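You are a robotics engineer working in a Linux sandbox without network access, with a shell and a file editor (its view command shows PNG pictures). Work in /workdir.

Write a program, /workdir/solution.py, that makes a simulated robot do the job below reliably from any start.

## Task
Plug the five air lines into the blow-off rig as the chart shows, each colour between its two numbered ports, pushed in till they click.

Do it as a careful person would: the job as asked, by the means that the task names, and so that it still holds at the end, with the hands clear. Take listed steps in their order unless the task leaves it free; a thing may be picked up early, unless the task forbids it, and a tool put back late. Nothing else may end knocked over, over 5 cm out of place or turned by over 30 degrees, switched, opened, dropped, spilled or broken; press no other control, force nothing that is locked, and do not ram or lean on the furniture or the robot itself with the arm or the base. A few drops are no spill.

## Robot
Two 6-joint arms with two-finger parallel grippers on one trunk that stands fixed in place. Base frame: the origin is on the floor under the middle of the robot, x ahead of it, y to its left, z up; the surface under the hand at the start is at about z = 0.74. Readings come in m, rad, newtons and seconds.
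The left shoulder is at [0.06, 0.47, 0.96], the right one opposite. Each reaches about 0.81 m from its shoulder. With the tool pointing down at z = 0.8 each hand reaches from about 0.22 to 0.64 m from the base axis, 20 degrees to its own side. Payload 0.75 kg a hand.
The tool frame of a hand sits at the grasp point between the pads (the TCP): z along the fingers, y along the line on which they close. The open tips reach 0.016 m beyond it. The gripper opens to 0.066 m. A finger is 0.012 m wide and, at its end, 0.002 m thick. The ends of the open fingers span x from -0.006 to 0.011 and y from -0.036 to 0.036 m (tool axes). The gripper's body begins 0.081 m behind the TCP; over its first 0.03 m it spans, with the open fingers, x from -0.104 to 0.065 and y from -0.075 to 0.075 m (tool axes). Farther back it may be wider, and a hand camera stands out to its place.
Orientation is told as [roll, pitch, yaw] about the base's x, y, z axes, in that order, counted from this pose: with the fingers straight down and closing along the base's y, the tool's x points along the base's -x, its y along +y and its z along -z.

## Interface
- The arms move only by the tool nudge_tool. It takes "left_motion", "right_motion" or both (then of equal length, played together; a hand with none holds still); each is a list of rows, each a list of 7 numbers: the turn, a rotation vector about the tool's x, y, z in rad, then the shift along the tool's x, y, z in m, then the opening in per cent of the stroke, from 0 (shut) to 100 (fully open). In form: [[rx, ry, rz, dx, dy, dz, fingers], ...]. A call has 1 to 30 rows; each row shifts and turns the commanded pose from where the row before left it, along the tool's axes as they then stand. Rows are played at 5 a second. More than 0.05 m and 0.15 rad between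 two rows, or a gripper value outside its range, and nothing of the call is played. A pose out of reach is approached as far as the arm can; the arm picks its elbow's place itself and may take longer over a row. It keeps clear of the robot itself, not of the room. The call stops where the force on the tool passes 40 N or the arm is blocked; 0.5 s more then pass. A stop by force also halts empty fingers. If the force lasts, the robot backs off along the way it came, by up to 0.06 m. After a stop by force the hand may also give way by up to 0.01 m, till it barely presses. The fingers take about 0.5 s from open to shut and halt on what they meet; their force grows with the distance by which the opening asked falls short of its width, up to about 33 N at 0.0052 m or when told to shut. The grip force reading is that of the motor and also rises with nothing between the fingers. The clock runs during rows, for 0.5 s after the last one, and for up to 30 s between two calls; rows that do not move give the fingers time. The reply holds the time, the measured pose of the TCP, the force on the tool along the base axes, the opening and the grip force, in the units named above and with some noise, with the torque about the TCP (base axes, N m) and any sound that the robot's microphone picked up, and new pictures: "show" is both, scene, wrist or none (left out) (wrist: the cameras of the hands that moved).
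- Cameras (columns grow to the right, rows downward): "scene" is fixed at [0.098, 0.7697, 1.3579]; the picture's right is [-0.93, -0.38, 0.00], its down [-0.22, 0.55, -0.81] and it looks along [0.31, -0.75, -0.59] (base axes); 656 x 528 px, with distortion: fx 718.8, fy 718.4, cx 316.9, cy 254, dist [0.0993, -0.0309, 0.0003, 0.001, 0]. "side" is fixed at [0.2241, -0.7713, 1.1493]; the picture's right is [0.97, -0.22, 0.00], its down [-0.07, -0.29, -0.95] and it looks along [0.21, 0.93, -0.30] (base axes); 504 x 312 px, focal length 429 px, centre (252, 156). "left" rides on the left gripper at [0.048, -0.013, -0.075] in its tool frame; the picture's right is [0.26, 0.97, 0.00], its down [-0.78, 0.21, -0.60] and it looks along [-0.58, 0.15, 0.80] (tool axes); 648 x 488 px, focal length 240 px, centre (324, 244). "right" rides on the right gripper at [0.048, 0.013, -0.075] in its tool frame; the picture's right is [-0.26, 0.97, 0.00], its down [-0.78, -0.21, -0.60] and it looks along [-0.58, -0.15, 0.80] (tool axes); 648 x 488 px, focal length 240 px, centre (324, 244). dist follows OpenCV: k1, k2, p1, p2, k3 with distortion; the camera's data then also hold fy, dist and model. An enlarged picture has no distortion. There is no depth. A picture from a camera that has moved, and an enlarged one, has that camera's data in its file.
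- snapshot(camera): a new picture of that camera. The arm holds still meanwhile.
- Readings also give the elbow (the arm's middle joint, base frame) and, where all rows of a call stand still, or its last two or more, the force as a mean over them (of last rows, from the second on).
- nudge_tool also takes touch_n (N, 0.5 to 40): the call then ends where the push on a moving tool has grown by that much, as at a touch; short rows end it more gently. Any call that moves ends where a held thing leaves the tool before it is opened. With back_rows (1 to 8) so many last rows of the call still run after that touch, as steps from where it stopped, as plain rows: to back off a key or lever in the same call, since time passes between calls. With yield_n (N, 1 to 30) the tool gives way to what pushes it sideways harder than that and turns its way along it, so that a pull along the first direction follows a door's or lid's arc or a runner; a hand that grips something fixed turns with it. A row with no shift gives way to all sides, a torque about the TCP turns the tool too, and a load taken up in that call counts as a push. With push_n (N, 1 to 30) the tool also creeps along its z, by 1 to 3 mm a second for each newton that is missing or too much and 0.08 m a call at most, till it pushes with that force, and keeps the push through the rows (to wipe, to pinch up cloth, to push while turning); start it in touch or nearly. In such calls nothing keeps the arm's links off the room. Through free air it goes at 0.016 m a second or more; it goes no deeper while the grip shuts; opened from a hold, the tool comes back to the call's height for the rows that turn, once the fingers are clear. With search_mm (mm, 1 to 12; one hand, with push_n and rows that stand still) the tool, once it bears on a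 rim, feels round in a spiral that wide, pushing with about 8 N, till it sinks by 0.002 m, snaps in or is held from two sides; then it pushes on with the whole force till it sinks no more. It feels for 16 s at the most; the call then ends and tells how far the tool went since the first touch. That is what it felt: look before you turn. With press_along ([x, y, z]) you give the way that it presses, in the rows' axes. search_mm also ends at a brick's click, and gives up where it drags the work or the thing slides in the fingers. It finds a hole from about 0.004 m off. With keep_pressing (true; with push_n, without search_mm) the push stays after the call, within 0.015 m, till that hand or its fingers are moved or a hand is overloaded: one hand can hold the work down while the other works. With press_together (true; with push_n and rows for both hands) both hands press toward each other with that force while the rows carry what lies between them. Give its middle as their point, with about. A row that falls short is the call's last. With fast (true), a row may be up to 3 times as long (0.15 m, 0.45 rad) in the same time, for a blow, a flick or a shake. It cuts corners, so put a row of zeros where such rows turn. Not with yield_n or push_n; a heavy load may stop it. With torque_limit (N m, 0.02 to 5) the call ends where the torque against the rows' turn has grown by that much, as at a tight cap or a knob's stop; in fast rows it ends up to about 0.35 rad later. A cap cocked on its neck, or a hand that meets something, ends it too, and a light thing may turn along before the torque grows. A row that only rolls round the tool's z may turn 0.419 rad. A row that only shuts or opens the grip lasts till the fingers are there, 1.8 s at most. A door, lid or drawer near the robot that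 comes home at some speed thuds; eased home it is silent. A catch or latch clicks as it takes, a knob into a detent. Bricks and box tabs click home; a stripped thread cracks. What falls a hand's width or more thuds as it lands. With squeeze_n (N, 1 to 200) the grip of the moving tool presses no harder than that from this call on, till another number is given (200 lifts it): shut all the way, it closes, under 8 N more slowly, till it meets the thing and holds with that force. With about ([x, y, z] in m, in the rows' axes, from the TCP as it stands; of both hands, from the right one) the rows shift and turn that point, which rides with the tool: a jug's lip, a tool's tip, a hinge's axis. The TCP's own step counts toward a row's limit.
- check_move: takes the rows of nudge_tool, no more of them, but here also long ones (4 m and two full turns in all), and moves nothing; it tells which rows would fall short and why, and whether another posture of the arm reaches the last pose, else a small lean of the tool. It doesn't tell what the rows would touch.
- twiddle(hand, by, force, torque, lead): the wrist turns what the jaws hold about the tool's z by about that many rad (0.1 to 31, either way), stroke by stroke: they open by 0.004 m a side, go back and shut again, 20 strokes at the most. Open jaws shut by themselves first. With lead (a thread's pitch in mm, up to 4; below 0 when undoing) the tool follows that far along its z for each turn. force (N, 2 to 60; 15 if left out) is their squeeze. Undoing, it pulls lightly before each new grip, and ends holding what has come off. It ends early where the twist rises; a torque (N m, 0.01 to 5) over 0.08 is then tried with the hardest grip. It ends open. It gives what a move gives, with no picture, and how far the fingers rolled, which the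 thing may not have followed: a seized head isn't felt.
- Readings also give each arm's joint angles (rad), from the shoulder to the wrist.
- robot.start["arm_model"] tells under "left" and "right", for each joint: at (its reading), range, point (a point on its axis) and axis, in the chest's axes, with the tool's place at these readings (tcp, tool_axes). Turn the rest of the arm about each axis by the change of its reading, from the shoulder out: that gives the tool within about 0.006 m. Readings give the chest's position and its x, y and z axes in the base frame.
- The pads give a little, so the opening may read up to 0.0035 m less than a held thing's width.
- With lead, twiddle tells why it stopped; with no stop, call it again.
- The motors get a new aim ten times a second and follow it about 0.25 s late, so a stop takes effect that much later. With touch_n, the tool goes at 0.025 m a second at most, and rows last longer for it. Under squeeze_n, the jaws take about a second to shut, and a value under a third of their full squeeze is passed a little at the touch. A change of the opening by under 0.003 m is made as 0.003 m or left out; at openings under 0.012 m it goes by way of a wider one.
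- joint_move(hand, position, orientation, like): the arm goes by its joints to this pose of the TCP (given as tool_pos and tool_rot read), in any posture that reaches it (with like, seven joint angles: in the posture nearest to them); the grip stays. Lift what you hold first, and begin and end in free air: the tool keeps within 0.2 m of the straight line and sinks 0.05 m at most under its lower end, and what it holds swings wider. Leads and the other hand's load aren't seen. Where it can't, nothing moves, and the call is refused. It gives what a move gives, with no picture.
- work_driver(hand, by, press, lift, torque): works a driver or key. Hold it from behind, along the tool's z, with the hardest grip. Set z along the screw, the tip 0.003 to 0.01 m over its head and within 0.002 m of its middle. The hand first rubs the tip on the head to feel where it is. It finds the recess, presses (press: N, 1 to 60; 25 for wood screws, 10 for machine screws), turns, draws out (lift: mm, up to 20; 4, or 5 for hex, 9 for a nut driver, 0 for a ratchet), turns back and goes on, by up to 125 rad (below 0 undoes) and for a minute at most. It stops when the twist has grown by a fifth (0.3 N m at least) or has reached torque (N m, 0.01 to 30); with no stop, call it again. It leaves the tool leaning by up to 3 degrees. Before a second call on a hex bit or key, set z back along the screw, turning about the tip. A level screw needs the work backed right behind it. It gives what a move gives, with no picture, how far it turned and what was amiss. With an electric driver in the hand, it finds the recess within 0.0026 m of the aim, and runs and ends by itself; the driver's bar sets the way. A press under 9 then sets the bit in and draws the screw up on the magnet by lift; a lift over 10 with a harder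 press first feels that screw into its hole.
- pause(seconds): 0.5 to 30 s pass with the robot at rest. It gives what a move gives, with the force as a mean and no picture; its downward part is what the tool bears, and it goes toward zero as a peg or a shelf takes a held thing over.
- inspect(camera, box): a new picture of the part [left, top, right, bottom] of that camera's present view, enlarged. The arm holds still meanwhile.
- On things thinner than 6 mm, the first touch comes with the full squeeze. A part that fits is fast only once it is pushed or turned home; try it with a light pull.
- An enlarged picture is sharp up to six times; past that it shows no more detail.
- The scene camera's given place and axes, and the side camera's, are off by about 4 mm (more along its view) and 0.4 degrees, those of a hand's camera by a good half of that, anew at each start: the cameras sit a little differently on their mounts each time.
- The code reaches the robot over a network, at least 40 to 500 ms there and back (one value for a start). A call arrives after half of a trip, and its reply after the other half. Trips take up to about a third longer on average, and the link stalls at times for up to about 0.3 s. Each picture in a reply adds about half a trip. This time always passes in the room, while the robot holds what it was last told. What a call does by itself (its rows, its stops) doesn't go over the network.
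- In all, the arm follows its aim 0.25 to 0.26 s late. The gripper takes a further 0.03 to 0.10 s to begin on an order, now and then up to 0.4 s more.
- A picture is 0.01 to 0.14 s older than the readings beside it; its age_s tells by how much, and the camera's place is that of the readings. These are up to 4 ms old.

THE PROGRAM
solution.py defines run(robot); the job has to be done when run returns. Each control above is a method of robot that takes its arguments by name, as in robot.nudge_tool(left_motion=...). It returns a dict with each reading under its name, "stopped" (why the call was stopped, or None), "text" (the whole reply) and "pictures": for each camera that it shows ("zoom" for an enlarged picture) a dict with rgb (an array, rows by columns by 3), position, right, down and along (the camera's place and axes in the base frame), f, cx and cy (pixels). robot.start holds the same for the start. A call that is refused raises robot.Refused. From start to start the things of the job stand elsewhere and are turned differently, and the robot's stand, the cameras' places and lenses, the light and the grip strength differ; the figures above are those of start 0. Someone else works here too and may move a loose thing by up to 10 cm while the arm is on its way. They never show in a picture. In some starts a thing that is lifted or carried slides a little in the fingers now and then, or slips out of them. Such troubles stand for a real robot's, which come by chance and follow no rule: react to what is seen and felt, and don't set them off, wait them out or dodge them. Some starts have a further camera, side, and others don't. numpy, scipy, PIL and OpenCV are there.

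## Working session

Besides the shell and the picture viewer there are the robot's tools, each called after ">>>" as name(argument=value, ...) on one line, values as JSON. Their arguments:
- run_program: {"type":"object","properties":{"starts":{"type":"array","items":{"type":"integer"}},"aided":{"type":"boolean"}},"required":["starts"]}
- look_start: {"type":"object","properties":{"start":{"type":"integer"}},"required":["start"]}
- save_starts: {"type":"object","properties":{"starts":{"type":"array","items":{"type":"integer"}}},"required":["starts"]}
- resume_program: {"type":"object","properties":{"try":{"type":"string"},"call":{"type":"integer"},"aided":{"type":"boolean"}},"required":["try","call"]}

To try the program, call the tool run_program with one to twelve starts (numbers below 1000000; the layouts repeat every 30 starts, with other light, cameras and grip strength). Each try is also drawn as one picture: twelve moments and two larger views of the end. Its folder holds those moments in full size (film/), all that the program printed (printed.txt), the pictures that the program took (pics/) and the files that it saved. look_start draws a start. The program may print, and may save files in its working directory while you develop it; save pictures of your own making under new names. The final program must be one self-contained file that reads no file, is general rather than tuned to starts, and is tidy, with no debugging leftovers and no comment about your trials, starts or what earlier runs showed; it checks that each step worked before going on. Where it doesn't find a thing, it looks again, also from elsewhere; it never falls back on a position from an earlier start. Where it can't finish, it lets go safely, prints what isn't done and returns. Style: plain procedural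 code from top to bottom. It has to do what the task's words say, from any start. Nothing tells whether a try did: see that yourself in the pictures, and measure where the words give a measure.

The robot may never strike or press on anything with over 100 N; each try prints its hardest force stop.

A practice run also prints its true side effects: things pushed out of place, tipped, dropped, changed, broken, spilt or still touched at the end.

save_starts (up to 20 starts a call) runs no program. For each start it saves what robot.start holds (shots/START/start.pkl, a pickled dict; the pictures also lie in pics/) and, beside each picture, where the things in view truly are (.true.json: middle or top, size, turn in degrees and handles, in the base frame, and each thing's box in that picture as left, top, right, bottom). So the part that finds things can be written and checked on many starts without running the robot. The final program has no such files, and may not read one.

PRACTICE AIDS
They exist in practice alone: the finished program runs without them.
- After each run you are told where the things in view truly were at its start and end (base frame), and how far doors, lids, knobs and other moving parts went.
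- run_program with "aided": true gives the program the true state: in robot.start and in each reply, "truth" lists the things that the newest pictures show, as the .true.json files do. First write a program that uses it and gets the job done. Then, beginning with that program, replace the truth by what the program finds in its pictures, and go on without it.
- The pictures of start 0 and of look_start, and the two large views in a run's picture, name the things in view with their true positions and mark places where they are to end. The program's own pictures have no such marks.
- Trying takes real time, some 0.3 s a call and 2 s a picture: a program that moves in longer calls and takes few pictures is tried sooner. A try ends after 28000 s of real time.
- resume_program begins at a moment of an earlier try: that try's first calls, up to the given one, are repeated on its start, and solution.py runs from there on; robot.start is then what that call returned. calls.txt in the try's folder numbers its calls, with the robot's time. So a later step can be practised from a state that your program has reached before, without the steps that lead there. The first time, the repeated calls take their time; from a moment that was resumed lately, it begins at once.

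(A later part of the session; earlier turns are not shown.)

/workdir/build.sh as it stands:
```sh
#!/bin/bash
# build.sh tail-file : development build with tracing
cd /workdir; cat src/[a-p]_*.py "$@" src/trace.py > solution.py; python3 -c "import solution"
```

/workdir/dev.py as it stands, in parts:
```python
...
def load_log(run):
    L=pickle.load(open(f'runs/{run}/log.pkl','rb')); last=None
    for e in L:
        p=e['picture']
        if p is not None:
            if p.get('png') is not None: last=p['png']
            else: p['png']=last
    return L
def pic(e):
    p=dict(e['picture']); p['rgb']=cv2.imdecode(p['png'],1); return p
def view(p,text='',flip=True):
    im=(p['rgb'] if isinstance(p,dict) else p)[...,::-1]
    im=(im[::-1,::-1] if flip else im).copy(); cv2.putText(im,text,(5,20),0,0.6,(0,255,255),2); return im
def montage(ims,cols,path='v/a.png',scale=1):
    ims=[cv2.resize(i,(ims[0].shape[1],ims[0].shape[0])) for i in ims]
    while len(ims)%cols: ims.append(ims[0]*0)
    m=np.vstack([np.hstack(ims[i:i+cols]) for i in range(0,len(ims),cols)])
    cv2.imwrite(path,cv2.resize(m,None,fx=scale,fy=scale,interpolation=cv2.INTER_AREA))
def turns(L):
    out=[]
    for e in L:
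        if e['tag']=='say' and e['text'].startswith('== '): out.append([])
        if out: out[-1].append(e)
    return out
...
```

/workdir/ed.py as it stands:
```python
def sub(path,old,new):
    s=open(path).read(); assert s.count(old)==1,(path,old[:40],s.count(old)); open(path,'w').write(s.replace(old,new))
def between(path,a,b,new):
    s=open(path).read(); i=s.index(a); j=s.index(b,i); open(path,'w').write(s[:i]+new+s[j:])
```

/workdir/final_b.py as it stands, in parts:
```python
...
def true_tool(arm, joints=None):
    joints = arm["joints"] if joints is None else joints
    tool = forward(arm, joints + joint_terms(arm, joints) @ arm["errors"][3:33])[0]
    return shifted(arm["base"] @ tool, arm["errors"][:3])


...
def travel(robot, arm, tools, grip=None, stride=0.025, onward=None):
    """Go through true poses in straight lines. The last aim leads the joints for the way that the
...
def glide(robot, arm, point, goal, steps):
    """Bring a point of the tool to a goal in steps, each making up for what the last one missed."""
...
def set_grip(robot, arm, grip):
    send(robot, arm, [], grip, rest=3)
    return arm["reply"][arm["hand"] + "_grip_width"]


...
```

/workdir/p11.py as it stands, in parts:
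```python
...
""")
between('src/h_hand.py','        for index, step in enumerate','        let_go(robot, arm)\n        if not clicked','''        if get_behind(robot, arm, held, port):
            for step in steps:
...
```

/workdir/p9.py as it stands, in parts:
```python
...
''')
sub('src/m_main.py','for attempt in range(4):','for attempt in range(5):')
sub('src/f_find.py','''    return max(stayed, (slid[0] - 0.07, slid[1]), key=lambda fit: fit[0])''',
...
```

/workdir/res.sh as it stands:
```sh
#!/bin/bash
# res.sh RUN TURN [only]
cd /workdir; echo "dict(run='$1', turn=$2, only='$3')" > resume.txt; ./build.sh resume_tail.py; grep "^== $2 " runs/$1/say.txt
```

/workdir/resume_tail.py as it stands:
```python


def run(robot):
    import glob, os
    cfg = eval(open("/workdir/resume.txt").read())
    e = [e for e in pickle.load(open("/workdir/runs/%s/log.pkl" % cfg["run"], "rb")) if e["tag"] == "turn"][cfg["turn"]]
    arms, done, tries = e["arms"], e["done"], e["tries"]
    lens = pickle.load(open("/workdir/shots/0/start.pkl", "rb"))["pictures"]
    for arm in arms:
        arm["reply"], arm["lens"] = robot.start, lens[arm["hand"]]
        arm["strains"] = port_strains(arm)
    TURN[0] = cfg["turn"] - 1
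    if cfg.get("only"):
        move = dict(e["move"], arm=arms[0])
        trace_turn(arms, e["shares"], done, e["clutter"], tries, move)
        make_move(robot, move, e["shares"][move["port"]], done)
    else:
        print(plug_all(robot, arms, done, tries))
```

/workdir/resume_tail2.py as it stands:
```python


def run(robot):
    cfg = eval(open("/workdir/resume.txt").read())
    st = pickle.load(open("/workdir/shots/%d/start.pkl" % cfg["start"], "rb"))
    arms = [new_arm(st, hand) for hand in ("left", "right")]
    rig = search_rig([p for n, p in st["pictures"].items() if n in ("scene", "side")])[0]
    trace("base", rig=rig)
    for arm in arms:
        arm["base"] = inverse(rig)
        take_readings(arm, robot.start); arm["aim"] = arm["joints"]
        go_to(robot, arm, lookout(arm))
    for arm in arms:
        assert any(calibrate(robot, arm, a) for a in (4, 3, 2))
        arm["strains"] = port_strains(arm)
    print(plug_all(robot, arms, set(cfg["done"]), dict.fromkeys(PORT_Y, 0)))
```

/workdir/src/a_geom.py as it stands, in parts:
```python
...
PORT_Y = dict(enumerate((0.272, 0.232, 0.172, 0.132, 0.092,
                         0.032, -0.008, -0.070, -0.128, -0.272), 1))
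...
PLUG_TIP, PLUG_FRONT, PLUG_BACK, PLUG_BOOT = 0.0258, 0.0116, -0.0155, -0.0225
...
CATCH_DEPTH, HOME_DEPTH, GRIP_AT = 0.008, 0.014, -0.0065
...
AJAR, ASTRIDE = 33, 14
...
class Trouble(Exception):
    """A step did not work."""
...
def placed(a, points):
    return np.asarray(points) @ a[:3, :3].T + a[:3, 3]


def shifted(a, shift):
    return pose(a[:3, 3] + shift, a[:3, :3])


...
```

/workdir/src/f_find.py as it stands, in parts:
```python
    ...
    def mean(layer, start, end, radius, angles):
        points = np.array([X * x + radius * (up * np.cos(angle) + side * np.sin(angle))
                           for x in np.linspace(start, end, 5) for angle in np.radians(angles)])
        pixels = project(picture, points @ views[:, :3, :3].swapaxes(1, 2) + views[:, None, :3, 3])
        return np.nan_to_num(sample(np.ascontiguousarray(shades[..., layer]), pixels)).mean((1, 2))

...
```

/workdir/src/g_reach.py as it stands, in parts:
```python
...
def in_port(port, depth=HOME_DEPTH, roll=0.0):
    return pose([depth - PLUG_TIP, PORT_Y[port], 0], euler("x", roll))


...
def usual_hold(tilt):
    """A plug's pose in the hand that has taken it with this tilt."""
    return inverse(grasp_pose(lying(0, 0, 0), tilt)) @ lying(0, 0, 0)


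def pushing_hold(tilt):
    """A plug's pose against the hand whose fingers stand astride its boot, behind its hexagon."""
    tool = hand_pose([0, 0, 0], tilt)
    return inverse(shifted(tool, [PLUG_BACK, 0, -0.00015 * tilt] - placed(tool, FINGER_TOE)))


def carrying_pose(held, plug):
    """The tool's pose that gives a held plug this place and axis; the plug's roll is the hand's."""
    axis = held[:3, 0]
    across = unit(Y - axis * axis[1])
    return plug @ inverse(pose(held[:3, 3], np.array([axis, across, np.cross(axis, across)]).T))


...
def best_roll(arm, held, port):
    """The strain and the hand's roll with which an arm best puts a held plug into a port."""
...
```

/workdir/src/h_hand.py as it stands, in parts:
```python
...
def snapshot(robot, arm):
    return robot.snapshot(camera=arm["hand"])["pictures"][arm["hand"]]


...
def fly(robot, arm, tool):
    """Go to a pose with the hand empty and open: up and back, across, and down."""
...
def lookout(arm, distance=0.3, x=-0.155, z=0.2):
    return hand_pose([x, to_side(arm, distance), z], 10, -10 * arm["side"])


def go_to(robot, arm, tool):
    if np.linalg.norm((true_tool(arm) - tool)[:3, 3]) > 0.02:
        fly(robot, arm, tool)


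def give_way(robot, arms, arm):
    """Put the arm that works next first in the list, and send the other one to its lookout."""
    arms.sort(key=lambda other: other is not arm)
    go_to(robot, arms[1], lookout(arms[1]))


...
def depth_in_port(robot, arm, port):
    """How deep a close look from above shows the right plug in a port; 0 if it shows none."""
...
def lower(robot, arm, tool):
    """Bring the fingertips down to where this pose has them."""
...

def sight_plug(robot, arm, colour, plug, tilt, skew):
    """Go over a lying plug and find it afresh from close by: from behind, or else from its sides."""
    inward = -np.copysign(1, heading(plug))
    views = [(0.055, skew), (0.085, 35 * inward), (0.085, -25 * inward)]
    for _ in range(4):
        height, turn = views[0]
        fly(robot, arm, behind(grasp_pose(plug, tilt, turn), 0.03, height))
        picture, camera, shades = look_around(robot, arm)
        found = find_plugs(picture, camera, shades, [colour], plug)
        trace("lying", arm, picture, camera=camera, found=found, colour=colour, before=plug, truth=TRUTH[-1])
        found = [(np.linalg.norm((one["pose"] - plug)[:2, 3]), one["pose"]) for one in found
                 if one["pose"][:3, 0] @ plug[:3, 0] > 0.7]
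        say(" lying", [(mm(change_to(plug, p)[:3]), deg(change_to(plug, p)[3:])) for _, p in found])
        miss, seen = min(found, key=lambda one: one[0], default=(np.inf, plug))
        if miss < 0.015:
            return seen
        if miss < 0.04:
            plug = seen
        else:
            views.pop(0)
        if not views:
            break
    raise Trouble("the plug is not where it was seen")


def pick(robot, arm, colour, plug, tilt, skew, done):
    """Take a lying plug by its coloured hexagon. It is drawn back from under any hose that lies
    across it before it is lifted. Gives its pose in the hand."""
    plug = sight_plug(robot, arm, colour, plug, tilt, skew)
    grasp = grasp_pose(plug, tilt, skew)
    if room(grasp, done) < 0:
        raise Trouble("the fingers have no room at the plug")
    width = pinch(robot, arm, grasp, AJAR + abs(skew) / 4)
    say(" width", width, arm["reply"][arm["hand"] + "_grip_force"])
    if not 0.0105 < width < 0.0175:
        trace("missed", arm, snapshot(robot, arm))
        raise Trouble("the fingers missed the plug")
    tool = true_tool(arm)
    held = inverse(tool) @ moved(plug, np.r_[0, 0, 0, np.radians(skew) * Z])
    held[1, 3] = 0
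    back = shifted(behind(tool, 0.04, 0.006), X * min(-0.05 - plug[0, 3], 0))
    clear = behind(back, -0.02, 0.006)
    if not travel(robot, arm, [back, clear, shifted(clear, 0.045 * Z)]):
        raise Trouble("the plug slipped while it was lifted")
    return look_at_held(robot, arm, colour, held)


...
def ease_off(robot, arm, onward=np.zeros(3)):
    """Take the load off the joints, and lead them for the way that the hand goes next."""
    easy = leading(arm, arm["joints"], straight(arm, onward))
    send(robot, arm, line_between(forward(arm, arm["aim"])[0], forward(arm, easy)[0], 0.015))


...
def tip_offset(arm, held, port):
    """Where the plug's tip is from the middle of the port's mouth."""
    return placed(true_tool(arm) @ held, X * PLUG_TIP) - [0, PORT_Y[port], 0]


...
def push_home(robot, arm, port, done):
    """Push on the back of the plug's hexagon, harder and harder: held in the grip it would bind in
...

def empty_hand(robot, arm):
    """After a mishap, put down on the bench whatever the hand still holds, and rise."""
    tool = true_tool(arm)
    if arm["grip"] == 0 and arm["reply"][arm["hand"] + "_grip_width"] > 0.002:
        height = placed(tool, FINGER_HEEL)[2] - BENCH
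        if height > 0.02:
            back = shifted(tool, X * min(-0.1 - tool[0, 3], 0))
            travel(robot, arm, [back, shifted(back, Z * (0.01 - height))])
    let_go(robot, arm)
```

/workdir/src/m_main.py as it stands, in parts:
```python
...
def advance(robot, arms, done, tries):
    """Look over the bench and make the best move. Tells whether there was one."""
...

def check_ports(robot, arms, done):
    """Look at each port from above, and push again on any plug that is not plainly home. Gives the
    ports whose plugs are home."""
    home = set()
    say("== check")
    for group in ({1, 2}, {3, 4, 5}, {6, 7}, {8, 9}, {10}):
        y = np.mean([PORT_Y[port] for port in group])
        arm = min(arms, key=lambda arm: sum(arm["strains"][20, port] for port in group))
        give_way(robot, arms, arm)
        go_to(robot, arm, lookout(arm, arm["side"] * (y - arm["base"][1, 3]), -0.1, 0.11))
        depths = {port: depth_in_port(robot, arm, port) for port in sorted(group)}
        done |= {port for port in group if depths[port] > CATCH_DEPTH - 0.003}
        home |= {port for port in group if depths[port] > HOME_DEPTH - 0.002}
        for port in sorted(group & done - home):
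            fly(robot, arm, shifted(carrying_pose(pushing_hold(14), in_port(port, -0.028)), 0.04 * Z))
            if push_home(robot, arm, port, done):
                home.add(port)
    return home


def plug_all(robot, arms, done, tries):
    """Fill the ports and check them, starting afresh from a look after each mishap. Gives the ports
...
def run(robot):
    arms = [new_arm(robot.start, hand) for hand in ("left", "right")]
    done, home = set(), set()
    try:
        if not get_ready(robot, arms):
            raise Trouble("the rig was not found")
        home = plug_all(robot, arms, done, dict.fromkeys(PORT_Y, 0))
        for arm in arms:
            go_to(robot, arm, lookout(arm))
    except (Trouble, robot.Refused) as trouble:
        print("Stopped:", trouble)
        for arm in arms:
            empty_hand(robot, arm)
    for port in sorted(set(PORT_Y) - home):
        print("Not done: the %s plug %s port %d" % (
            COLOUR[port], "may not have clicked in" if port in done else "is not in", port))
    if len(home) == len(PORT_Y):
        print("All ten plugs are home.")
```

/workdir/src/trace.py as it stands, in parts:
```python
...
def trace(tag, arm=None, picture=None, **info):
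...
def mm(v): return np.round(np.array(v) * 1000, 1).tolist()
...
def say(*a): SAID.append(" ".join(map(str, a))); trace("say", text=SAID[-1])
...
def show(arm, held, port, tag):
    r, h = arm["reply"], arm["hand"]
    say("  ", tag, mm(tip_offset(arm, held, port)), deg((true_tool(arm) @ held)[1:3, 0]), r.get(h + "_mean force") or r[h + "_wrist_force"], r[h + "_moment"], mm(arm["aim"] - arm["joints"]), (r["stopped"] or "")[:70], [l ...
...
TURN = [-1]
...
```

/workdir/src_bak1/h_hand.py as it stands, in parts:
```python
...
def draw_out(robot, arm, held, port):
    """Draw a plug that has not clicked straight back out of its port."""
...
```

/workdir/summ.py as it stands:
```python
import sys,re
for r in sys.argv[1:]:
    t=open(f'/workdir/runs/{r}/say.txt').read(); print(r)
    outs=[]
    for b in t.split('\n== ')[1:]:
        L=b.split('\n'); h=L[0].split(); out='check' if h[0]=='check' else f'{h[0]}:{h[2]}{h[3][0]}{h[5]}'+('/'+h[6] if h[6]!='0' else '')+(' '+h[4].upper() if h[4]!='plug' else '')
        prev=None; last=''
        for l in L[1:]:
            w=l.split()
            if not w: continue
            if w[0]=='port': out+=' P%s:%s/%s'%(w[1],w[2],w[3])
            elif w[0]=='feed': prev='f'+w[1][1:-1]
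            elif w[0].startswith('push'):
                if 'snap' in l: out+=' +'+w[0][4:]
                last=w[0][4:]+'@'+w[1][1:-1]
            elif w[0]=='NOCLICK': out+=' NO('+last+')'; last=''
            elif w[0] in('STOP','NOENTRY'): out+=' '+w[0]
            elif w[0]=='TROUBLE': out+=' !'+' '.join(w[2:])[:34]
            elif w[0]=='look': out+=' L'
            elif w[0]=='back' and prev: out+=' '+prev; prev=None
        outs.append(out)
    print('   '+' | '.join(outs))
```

View /workdir/v/a.png

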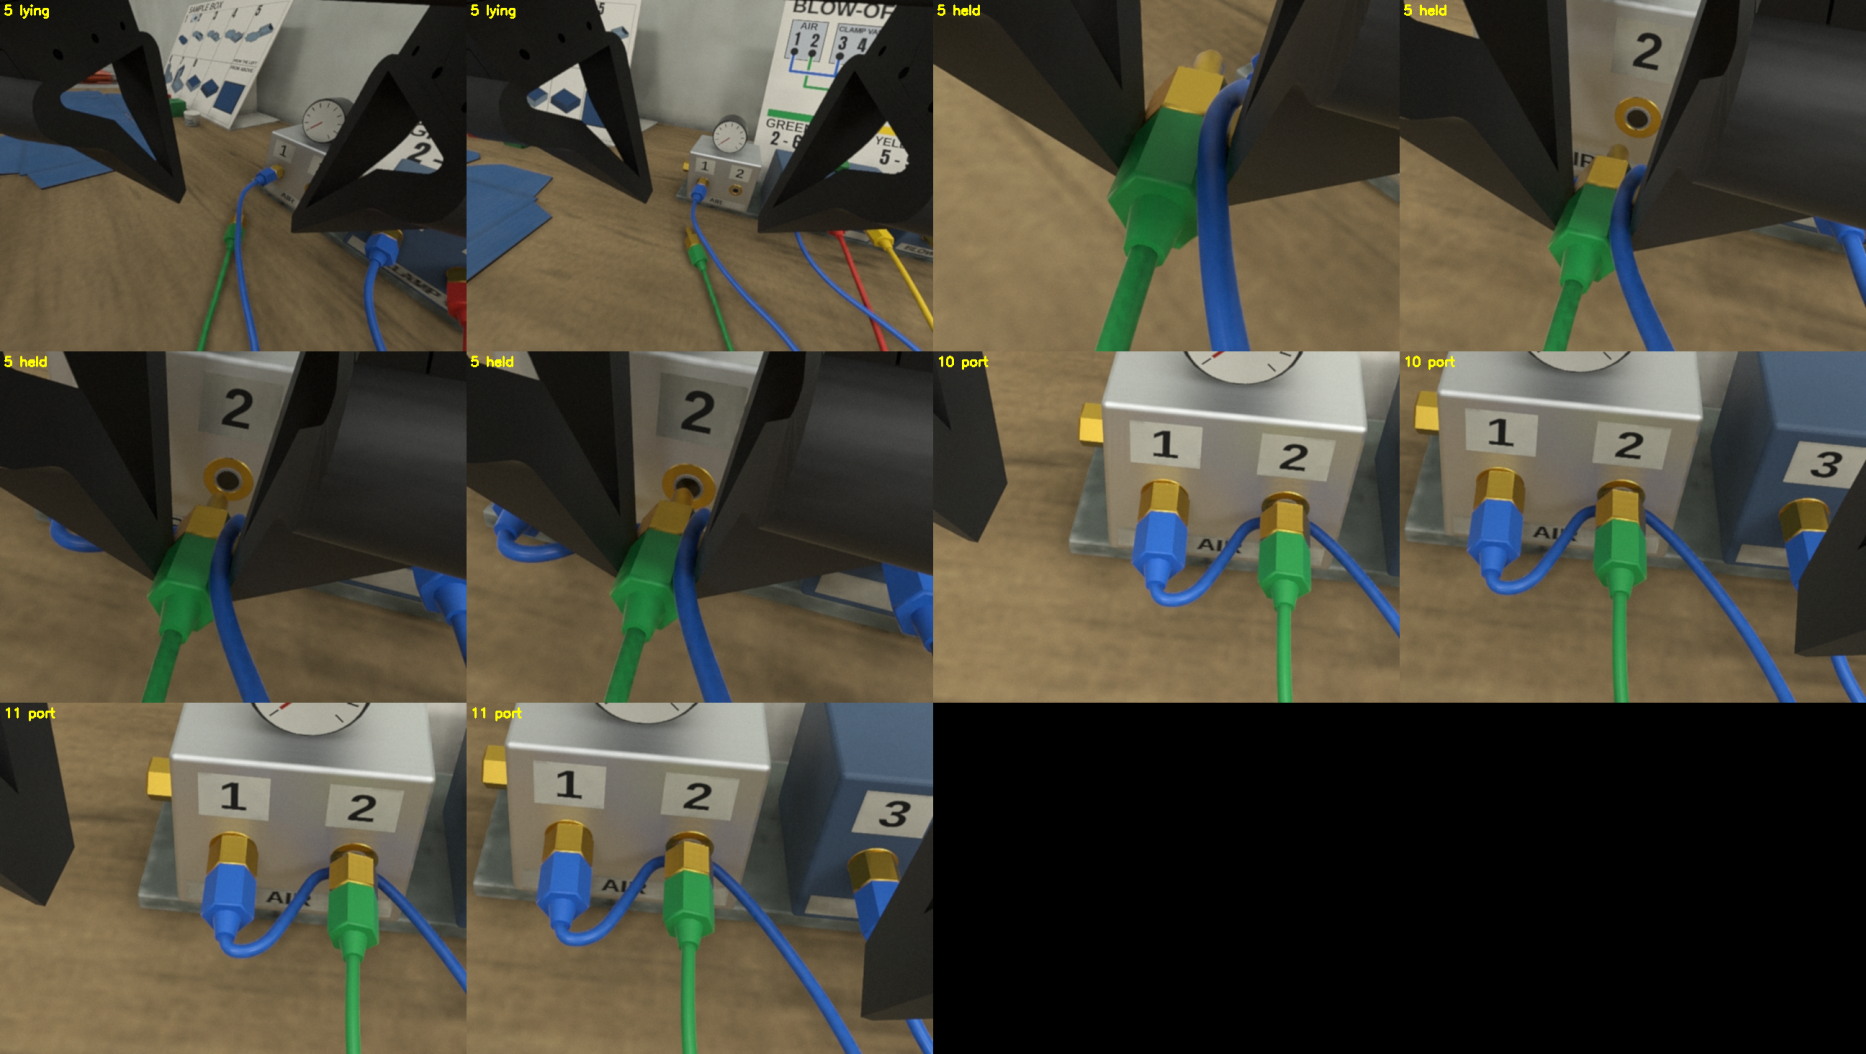

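```bash
cd /workdir; cat > p19.py <<'E'
from ed import *
sub('src/h_hand.py','''def empty_hand(robot, arm):''','''def draw_out(robot, arm, port):
    """Take a plug that has not clicked by its hexagon, and draw it straight out of its port."""
    held = usual_hold(20)
    tool = carrying_pose(held, in_port(port, CATCH_DEPTH, best_roll(arm, held, port)[1]))
    travel(robot, arm, [shifted(tool, -0.03 * tool[:3, 2]), shifted(tool, -0.015 * tool[:3, 2])], AJAR + 5)
    lower(robot, arm, tool)
    width = set_grip(robot, arm, 0)
    say(" draw", width, mm(tip_offset(arm, held, port)))
    if 0.0105 < width < 0.0175:
        ease_off(robot, arm, -X)
        glide(robot, arm, placed(held, X * PLUG_TIP), np.array([-0.016, PORT_Y[port], 0]), 6)
        show(arm, held, port, "drawn")
        trace("missed", arm, snapshot(robot, arm))


def empty_hand(robot, arm):''')
between('src/m_main.py','def check_ports(','def run(robot)','''def check_ports(robot, arms, done, home):
    """Look at each port from above, and push again on any plug that is not plainly home. One that
    still does not click has to come out, since a hose may be caught before it."""
    say("== check")
    for group in ({1, 2}, {3, 4, 5}, {6, 7}, {8, 9}, {10}):
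        y = np.mean([PORT_Y[port] for port in group])
        arm = min(arms, key=lambda arm: sum(arm["strains"][20, port] for port in group))
        give_way(robot, arms, arm)
        go_to(robot, arm, lookout(arm, arm["side"] * (y - arm["base"][1, 3]), -0.1, 0.11))
        depths = {port: depth_in_port(robot, arm, port) for port in sorted(group)}
        done |= {port for port in group if depths[port] > CATCH_DEPTH - 0.003}
        home -= {port for port in group if depths[port] <= HOME_DEPTH - 0.002}
        home |= {port for port in group if depths[port] > HOME_DEPTH - 0.002}
        for port in sorted(group & done - home):
            fly(robot, arm, shifted(carrying_pose(pushing_hold(14), in_port(port, -0.028)), 0.04 * Z))
            if not push_home(robot, arm, port, done):
                draw_out(robot, arm, port)
                done.remove(port)
                raise Trouble("the plug did not click")
            home.add(port)


def plug_all(robot, arms, done, home):
    """Fill the ports and check them, starting afresh from a look after each mishap. done holds the
    ports with a plug in them, and home those whose plugs were then seen or felt to be home."""
    tries, checks = dict.fromkeys(PORT_Y, 0), 0
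    for _ in range(70):
        try:
            if len(done) < len(PORT_Y) and sum(tries.values()) < 50 and advance(robot, arms, done, tries):
                continue
            if len(home) == len(PORT_Y) or checks == 5:
                break
            checks += 1
            check_ports(robot, arms, done, home)
        except (Trouble, robot.Refused) as trouble:
            say("TROUBLE", TURN[0], trouble)
            print("Trying again:", trouble)
            empty_hand(robot, arms[0])


''')
sub('src/m_main.py','''        home = plug_all(robot, arms, done, dict.fromkeys(PORT_Y, 0))
''','''        plug_all(robot, arms, done, home)
''')
sub('resume_tail2.py','print(plug_all(robot, arms, set(cfg["done"]), dict.fromkeys(PORT_Y, 0)))','home = set(); plug_all(robot, arms, set(cfg["done"]), home); print(home)')
sub('resume_tail.py','print(plug_all(robot, arms, done, tries))','home = set(); plug_all(robot, arms, done, home); print(home)')
E
python3 p19.py; sed -n '/^def run/,$p' src/m_main.py; ./res.sh 041_start209 9; awk '/^== /{f=0} /^== (9|11) black 7 /{f=1} f' runs/041_start187/say.txt | grep -v "held\|lying\|over\|grasp" | cut -c1-110
```

```text
def run(robot):
    arms = [new_arm(robot.start, hand) for hand in ("left", "right")]
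    done, home = set(), set()
    try:
        if not get_ready(robot, arms):
            raise Trouble("the rig was not found")
        plug_all(robot, arms, done, home)
        for arm in arms:
            go_to(robot, arm, lookout(arm))
    except (Trouble, robot.Refused) as trouble:
        print("Stopped:", trouble)
        for arm in arms:
            empty_hand(robot, arm)
    for port in sorted(set(PORT_Y) - home):
        print("Not done: the %s plug %s port %d" % (
            COLOUR[port], "may not have clicked in" if port in done else "is not in", port))
    if len(home) == len(PORT_Y):
        print("All ten plugs are home.")
== 9 black 10 right plug 20 0 [-53.8, -222.3, -32.4] -38  cost 0.0 t 866.2 call 548
== 9 black 7 right plug 25 0 [-120.1, -178.0, -32.7] 16  cost 0.7 t 887.0 call 463
 width 0.0149 33.2
 roll 22 0.53 [0.86, 0.87, 1.22, -0.19, 0.51, 1.07]
   start [-3.2, 0.8, 0.8] [0.1, -0.0] [-14.7, -16.3, 2.5] [0.24, -0.23, 0.08] [1.2, 3.8, 6.5, 0.4, -9.2, 3.9] 
   in [0.8, 0.1, -1.1] [0.2, 0.1] [-15.08, -15.73, 3.25] [0.19, -0.24, 0.08] [0.9, 2.2, 4.1, 3.5, -5.0, 3.1]  
   in [3.7, 0.2, -1.1] [0.2, -0.0] [-15.96, -16.14, 2.96] [0.15, -0.2, 0.04] [0.9, 0.7, 5.1, 0.8, -5.5, 4.5]  
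   feed [4.0, 0.2, -1.0] [0.2, -0.1] [-11.22, -8.26, 1.46] [-0.38, 0.33, 0.02] [-8.3, -4.8, 5.2, -2.0, -10.4, 
   feed [5.1, -0.1, -0.9] [0.1, -0.1] [-19.63, -15.72, 0.55] [0.3, 0.04, 0.1] [-16.6, -10.4, 5.8, -2.6, -14.1,
   feed [5.4, -0.2, -0.8] [0.4, 0.0] [-12.96, -4.36, -1.23] [-0.03, 0.08, 0.15] [-24.2, -12.9, -0.1, -6.5, -13
   feed [6.2, -0.2, -0.6] [0.6, -0.0] [-19.61, -9.44, -1.86] [0.1, 0.0, 0.22] [-29.7, -15.4, -5.1, -17.6, -11.
   feed [6.8, -0.5, -0.3] [0.5, 0.0] [-24.35, -12.26, -2.07] [0.08, 0.11, 0.19] [-36.8, -16.5, -11.2, -19.9, -
   feed [8.0, -1.0, 0.7] [0.1, -0.1] [-29.4, -15.91, -3.42] [0.19, 0.06, 0.23] [-43.1, -18.0, -9.6, -19.4, -19
   back [-6.2, -0.3, 6.0] [0.1, 0.5] [-13.3, -12.5, 4.1] [-0.14, 0.19, 0.14] [0.3, 8.1, 6.1, 9.0, -5.8, -8.6] 
   near [0.1, -0.4, -0.7] [0.1, 0.7] [-14.1, -11.5, 4.5] [-0.12, -0.03, 0.05] [-1.0, 12.0, -1.7, 8.8, 0.0, -7.
   push3 [12.8, -4.0, 1.3] [-0.6, 1.0] [-15.53, -13.26, 3.81] [0.2, -0.17, -0.13] [-1.4, 11.8, -2.7, 10.1, 1.5
   push3 [16.5, -1.0, 2.2] [-0.5, 1.3] [-15.26, -13.14, 3.77] [0.14, -0.1, -0.1] [1.8, 9.1, 4.1, 11.9, -5.0, -
   push3 [19.0, -3.7, -2.1] [-0.8, 1.3] [-15.17, -12.84, 4.23] [-0.01, 0.14, 0.03] [-0.9, 9.7, 0.6, 14.5, -5.3
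TROUBLE 9 the plug did not stay in its port
 {7: [-29.4, -5.2, 7], 10: [-103.9, -222.1, -50]}
== 11 black 7 right plug 30 0 [-33.5, -7.3, -32.6] 25  cost 0.7 t 1054.8 call 570
 width 0.0149 33.2
 roll 22 0.43 [0.93, 0.84, 1.32, -0.76, 0.41, 1.65]
   start [-4.2, 0.2, 0.3] [0.0, 0.6] [-10.5, -14.5, 5.6] [0.18, -0.13, 0.18] [-2.3, 13.4, -2.7, -10.7, -2.6, 1
   in [1.3, -0.5, 0.4] [-0.0, 0.6] [-11.75, -14.48, 4.54] [0.19, -0.15, 0.19] [-1.1, 14.9, -4.9, -10.4, -1.4, 
   in [3.8, 0.4, -0.0] [0.0, 0.6] [-11.85, -14.99, 4.55] [0.21, -0.12, 0.2] [-2.0, 13.3, -1.5, -13.5, -4.3, 12
   feed [5.0, -0.4, -1.2] [0.0, 0.8] [-9.84, -8.32, 4.44] [-0.21, 0.18, -0.07] [-10.8, 10.1, -4.8, -1.8, -0.1,
   feed [5.7, -0.3, -1.1] [0.0, 0.5] [-12.54, -9.93, 1.86] [-0.01, 0.31, 0.04] [-16.0, 5.2, -5.9, -18.5, -1.0,
   feed [6.3, -0.3, -1.5] [0.2, 0.4] [-17.39, -13.33, 0.78] [0.28, 0.24, 0.23] [-22.5, -1.0, -5.5, -28.7, -4.5
   feed [7.6, -0.5, -0.8] [0.1, 0.6] [-17.73, -10.64, -0.07] [0.12, 0.11, 0.27] [-29.7, -6.6, -9.7, -19.7, -2.
   feed [8.2, -0.4, -0.7] [0.0, 0.2] [-24.86, -17.46, -0.66] [0.13, 0.12, 0.23] [-34.9, -10.5, -8.7, -39.9, -7
   back [-9.9, 0.8, 6.2] [0.3, 0.4] [-13.9, -12.4, 4.5] [-0.02, -0.13, 0.0] [-3.5, 12.0, -7.6, -3.6, 0.9, 3.4]
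   near [1.8, -0.8, 0.2] [0.2, 0.5] [-14.8, -12.7, 3.9] [0.07, -0.3, -0.1] [-3.9, 8.4, -2.6, -5.2, 4.1, 2.7]  
   push3 [12.6, -4.4, 0.4] [-0.5, 0.4] [-12.86, -11.13, 3.68] [-0.02, 0.05, 0.01] [-5.7, 4.1, 0.4, -2.4, -3.3,
   push3 [17.6, -1.5, 6.2] [-0.6, 1.0] [-14.43, -13.41, 4.22] [0.11, -0.04, -0.02] [-1.2, 7.5, 1.6, 3.1, -5.3,
   push3 [16.8, -3.2, -6.5] [-0.3, 0.7] [-10.99, -8.98, 5.13] [-0.23, 0.24, 0.16] [-5.4, 10.6, -1.7, -1.1, -5.
   push3 [21.8, -2.1, -1.1] [-1.3, 0.9] [-9.17, -8.12, -0.91] [0.2, -0.22, -0.1] [-3.9, -11.0, -4.8, 4.0, -2.0
TROUBLE 11 the plug did not stay in its port
look again [('black', np.float64(0.32))]
look again [('black', np.float64(0.35)), ('black', np.float64(0.18))]
 {7: [-35.6, -7.4, 33]}
```

>>> resume_program(try="041_start209", call=548, aided=true)

```text
start 209: the program ran to its end; ended at 1131 s after 211 calls; force stops 8, the hardest at 40 N; side effects: none; picture: runs/042_start209/film.png
truly, at the start (base frame, m): green air line middle [0.331, 0.219, 0.743]; green air plug middle [0.451, 0.246, 0.747], turned 92.0 degrees; green air plug middle [0.452, 0.198, 0.747], turned 92.0 degrees; blue air line middle [0.383, 0.106, 0.743]; blue air plug middle [0.505, 0.125, 0.747], turned 88.0 degrees; blue air plug middle [0.503, 0.077, 0.747], turned 88.0 degrees; yellow air line middle [0.371, 0.015, 0.743]; yellow air plug middle [0.494, 0.024, 0.747], turned 83.0 degrees; yellow air plug middle [0.488, -0.024, 0.747], turned 83.0 degrees; red air line middle [0.299, -0.094, 0.743]; red air plug middle [0.418, -0.06, 0.747], turned 95.0 degrees; red air plug middle [0.422, -0.107, 0.747], turned 95.0 degrees; black air line middle [0.366, -0.207, 0.743]; black air plug middle [0.483, -0.168, 0.747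], turned 97.0 degrees; black air plug middle [0.489, -0.216, 0.747], turned 97.0 degrees; bored steel block middle [0.342, -0.385, 0.758], turned -87.0 degrees
truly, at the end (base frame, m): green air line middle [0.425, 0.152, 0.762]; green air plug middle [0.531, 0.24, 0.78], turned 90.0 degrees; green air plug middle [0.531, 0.041, 0.78], turned 89.0 degrees; blue air line middle [0.456, 0.186, 0.773]; blue air plug middle [0.531, 0.28, 0.78], turned 90.0 degrees; blue air plug middle [0.531, 0.18, 0.78], turned 90.0 degrees; yellow air line middle [0.425, -0.009, 0.761]; yellow air plug middle [0.531, 0.1, 0.78], turned 90.0 degrees; yellow air plug middle [0.532, -0.12, 0.78], turned 90.0 degrees; red air line middle [0.422, 0.038, 0.759]; red air plug middle [0.531, 0.14, 0.78], turned 90.0 degrees; red air plug middle [0.532, -0.062, 0.78], turned 90.0 degrees; black air line middle [0.434, -0.131, 0.763]; black air plug middle [0.531, 0.0, 0.78], turned 91.0 degrees; black air plug middle [0.532, -0.264, 0.78], turned 90.0 degrees; bored steel block middle [0.432, -0.395, 0.758], turned -174.0 degrees
Trying again: the plug did not click
{1, 2, 3, 4, 5, 6, 7, 8, 9, 10}
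NOCLICK 2; NOCLICK 2; NOCLICK 2; NOCLICK 2
```

```bash
cd /workdir; cat > t82.py <<'E'
from dev import *
import sys
run=sys.argv[1]; T=turns(load_log(run)); ims=[]
for k in map(int,sys.argv[2].split(',')):
    R=[e for e in T[k] if e['tag']=='rig' and e['picture']['f']>250]
    ims+=[view(pic(e),'%d'%k) for e in R[-int(sys.argv[3]):]]
montage(ims,int(sys.argv[3]),scale=0.9)
E
python3 t82.py 041_start187 9,11,12 2; cp v/a.png v/b.png
```

```text
(no output)
```

View /workdir/v/b.png

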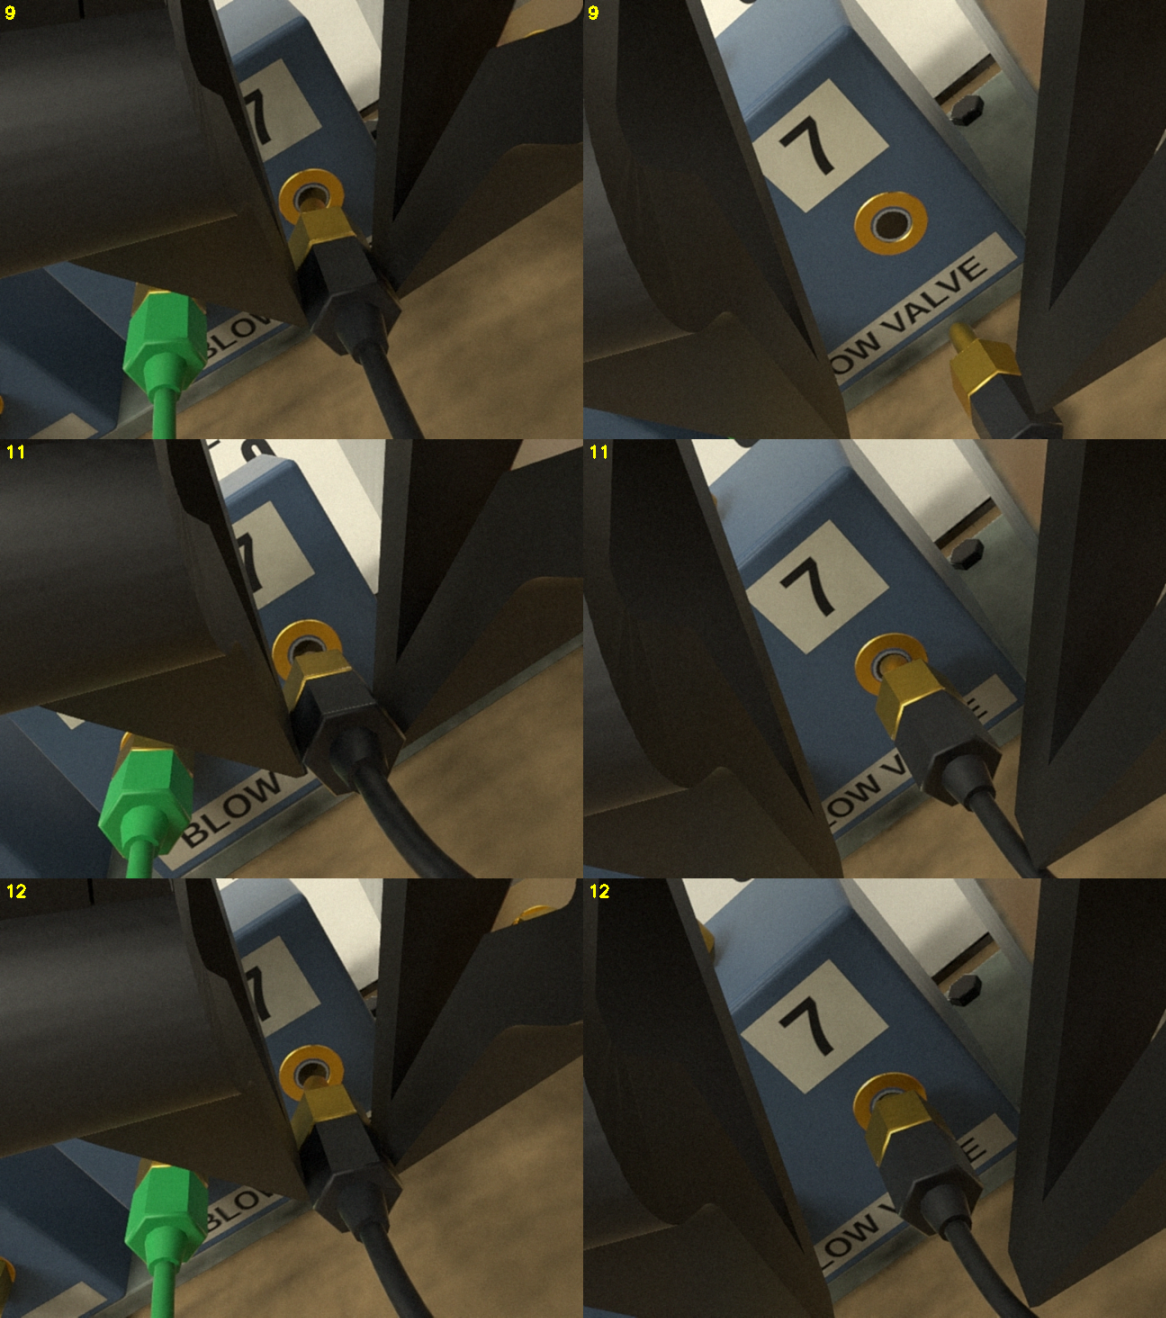

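```bash
cd /workdir; python3 summ.py 042_start209 | cut -c1-700; grep -A32 "^ draw" runs/042_start209/say.txt | cut -c1-150; cat > t83.py <<'E'
from dev import *
import sys
L=load_log(sys.argv[1]); i=[k for k,e in enumerate(L) if e['tag']=='missed'][0]
E=[e for e in L[i:] if e['tag'] in('missed','lying','held') or e['tag']=='port' and e['port']==2][:8]
montage([view(pic(e),e['tag']) for e in E],4,scale=0.72)
E
python3 t83.py 042_start209
```

```text
042_start209
   9:10r20 f8.7 +3 | check P1:0.39/13.3 P2:0.46/10.1 STOP NO(3@10.7) STOP NO(11@10.9) STOP NO(3@11.0) STOP NO(18@10.8) !the plug did not click | 10:2l20 f8.8 +3 | check P1:0.43/13.0 P2:0.48/15.1 P3:0.44/13.9 P4:0.44/13.9 P5:0.46/13.8 P6:0.4/13.2 P7:0.35/14.4 P8:0.48/13.5 P9:0.62/13.8 P10:0.5/13.4
 draw 0.0142 [8.1, -1.1, -0.0]
   drawn [-15.9, 0.7, -0.7] [0.1, 0.3] [13.2, -6.4, -5.5] [0.1, 0.25, 0.08] [6.7, -31.0, 12.5, -1.6, -7.4, 3.6]  []
TROUBLE 9 the plug did not click
 {2: [-62.8, 267.5, 29]}
== 10 green 2 left plug 20 0 [-62.8, 267.5, -32.7] 29  cost 0.0 t 1048.7 call 147
 lying [([0.2, 0.3, -0.9], [-0.1, 3.6, -0.7])]
 over [1.1, -0.3, 16.9]
 at grasp [-0.1, 0.1, -1.5] [-0.3, -0.2, 0.1] [5.8, -4.7, 4.7]
 width 0.0149 32.7
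 held 0.54 [-0.6, 0.5, -0.0] [0.3, -2.5, -0.1] [] tip [-59.3, 272.0, 22.6] [27.3, 0.8]
 roll 0 0.0 [0.54, 0.56, 1.74, -0.28, 0.61, 0.83]
 held 0.5 [0.0, -0.1, -0.0] [-0.7, 0.5, -0.1] [(22, 0.47, [-0.1, 0.1, -0.1])] tip [-22.6, 0.6, 0.8] [0.4, -0.5]
 held 0.5 [-0.2, 0.1, 0.5] [-0.1, -0.6, 0.1] [(16, 0.35, [0.0, 0.1, -0.0])] tip [-10.0, 0.1, 0.9] [0.3, 0.0]
 held 0.37 [-0.1, 0.0, 0.0] [-0.1, -0.3, 0.1] [(20, 0.36, [0.0, -0.1, 0.2])] tip [-2.6, -0.1, 0.0] [0.2, 0.4]
   start [-2.6, -0.1, 0.0] [0.2, 0.4] [-12.8, 5.9, 3.0] [-0.15, -0.31, -0.08] [-2.6, 10.7, -7.7, -2.2, 2.5, -1.0]  []
   in [0.7, 0.2, -0.8] [0.3, 0.3] [-12.29, 6.6, 1.93] [-0.15, -0.23, -0.07] [-2.8, 9.2, -7.8, -2.3, 1.9, -2.6]  []
   in [3.6, 0.1, -0.7] [0.4, 0.3] [-13.77, 7.04, 2.73] [-0.14, -0.25, -0.05] [-3.1, 9.2, -10.0, -1.5, 3.9, -4.0]  []
   feed [4.0, 0.2, -0.6] [0.4, 0.1] [-14.56, 6.14, 1.41] [0.03, 0.02, -0.02] [-6.0, 5.5, -11.6, -8.4, -1.2, -0.7]  []
   feed [4.8, 0.2, -0.8] [0.1, -0.1] [-16.54, 6.04, 0.44] [0.03, 0.12, -0.05] [-7.6, 0.8, -11.2, -18.3, -6.9, 9.9]  []
   feed [5.7, 0.1, -0.6] [0.3, 0.0] [-20.0, 7.17, -0.95] [-0.31, -0.07, -0.04] [-12.2, -3.9, -12.9, -15.4, -9.9, 0.7]  []
   feed [6.8, 0.1, 0.2] [0.2, 0.1] [-20.55, 6.42, -1.68] [-0.15, 0.17, -0.01] [-15.1, -6.0, -15.7, -17.7, -11.0, 3.2]  []
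   feed [7.4, -0.1, 0.6] [0.2, 0.2] [-18.68, 4.04, -1.5] [0.1, 0.48, 0.08] [-19.1, -5.4, -20.1, -19.5, -11.2, 1.7]  []
   feed [8.8, 0.1, 0.7] [0.1, 0.3] [-24.69, 4.43, -0.67] [-0.01, 0.04, -0.1] [-21.6, -5.3, -21.2, -24.8, -12.5, 4.8]  []
   back [-10.6, 1.2, 2.7] [-0.0, -0.2] [-11.9, 4.9, 3.6] [0.25, 0.22, 0.0] [1.8, 12.0, -10.0, -7.1, 3.5, 8.6]  []
   near [0.5, 0.4, -0.4] [0.0, 0.1] [-12.5, 5.8, 2.4] [-0.11, -0.23, -0.08] [-0.3, 11.4, -10.0, -4.7, 6.0, 2.7]  []
   push3 [7.6, 0.4, -1.4] [0.2, -0.3] [-17.77, 6.93, 3.0] [-0.1, -0.18, -0.1] [-5.0, 3.7, -8.7, -8.6, -5.2, 0.8]  []
   push3 [8.0, 0.3, -1.3] [0.0, -0.3] [-15.85, 4.78, 1.76] [-0.14, 0.08, 0.05] [-8.3, -0.9, -15.2, -12.6, -5.4, 3.9]  []
   push3 [9.1, -0.3, 0.3] [0.1, -0.1] [-20.29, 6.04, 0.02] [-0.28, -0.1, 0.04] [-13.3, -4.5, -17.8, -14.2, -9.4, 0.1]  []
   push3 [9.8, -0.6, 1.3] [0.2, -0.1] [-17.72, 2.58, 2.56] [0.17, 0.5, 0.06] [-20.1, -4.1, -18.4, -18.3, -16.4, -3.3]  []
   push3 [13.3, 1.4, 2.6] [0.1, 0.0] [-26.91, 4.94, 2.87] [0.08, 0.38, 0.05] [-19.4, -1.3, -16.4, -27.7, -19.2, 8.2]  ['heard: snap']
== check
 port 1 0.43 13.0
 port 2 0.48 15.1
```

View /workdir/v/a.png

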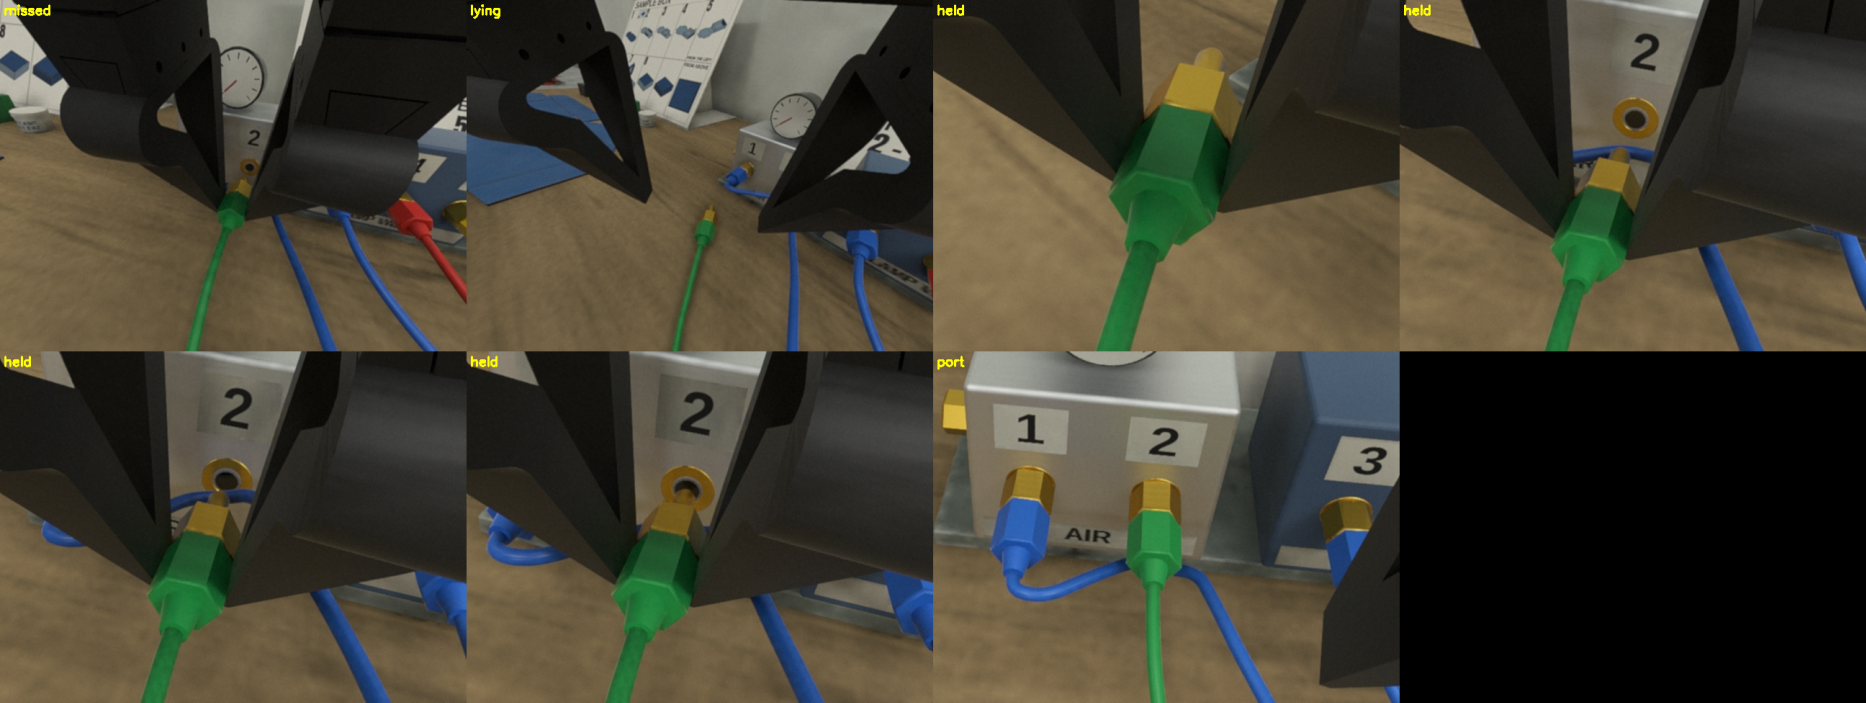

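```bash
cd /workdir; cat > p20.py <<'E'
from ed import *
between('src/h_hand.py','def draw_out(','def empty_hand(','''def draw_out(robot, arm, port):
    """Take a plug that has not clicked by its hexagon, and draw it straight out of its port. Tells
    whether it came; if not, it is let go."""
    held = usual_hold(20)
    tool = carrying_pose(held, in_port(port, CATCH_DEPTH, best_roll(arm, held, port)[1]))
    travel(robot, arm, [shifted(tool, -0.03 * tool[:3, 2]), shifted(tool, -0.015 * tool[:3, 2])], AJAR + 5)
    lower(robot, arm, tool)
    if plug_wide(set_grip(robot, arm, 0)):
        ease_off(robot, arm, -X)
        glide(robot, arm, placed(held, X * PLUG_TIP), np.array([-0.016, PORT_Y[port], 0]), 6)
        show(arm, held, port, "drawn")
    if tip_offset(arm, held, port)[0] < -0.005:
        return True
    let_go(robot, arm)
    return False


''')
sub('src/h_hand.py','''    if not 0.0105 < width < 0.0175:
''','''    if not plug_wide(width):
''')
sub('src/h_hand.py','''def sight_plug(''','''def plug_wide(width):
    return 0.0105 < width < 0.0175


def sight_plug(''')
sub('src/m_main.py','''            if not push_home(robot, arm, port, done):
                draw_out(robot, arm, port)
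                done.remove(port)
                raise Trouble("the plug did not click")
            home.add(port)
''','''            if push_home(robot, arm, port, done):
                home.add(port)
            elif draw_out(robot, arm, port):
                done.remove(port)
                raise Trouble("the plug did not click")
''')
E
python3 p20.py; grep -h "Trying again" runs/03[156]_*/printed.txt runs/030_*/printed.txt runs/041_*/printed.txt | sort | uniq -c; ls -d runs/03[0156]_* runs/041_* | wc -l; grep -l "did not stay" runs/03[0156]_*/printed.txt runs/041_*/printed.txt
cat > resume_tail3.py <<'E'


_let_go, _behind = let_go, get_behind
def peek(robot, arm, tag):
    r = robot.inspect(camera=arm["hand"], box=[170, 120, 490, 360])
    trace("missed", arm, r["pictures"]["zoom"])
    t = [t for t in r["truth"] if t["name"] == "black air plug"]
    say(" peek", tag, [(x["centre"], x["yaw"]) for x in t])
def let_go(robot, arm):
    peek(robot, arm, "held")
    ease_off(robot, arm)
    peek(robot, arm, "eased")
    set_grip(robot, arm, AJAR + 5)
    peek(robot, arm, "open")
    tool = true_tool(arm)
    travel(robot, arm, [shifted(tool, -0.02 * tool[:3, 2]), shifted(tool, 0.03 * Z - 0.03 * tool[:3, 2])])
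    peek(robot, arm, "away")
E
echo "dict(run='041_start187', turn=9, only='only')" > resume.txt; ./build.sh resume_tail.py resume_tail3.py
```

```text
      9 Trying again: the fingers missed the plug
      5 Trying again: the plug did not stay in its port
      1 Trying again: the plug is not where it was seen
      8 Trying again: the plug sits badly in the hand
      1 Trying again: the plug slipped while it was carried
      1 Trying again: the plug slipped while it was lifted
      4 Trying again: the port is out of reach as the plug sits
60
runs/030_start47/printed.txt
runs/035_start137/printed.txt
runs/036_start154/printed.txt
runs/041_start187/printed.txt
```

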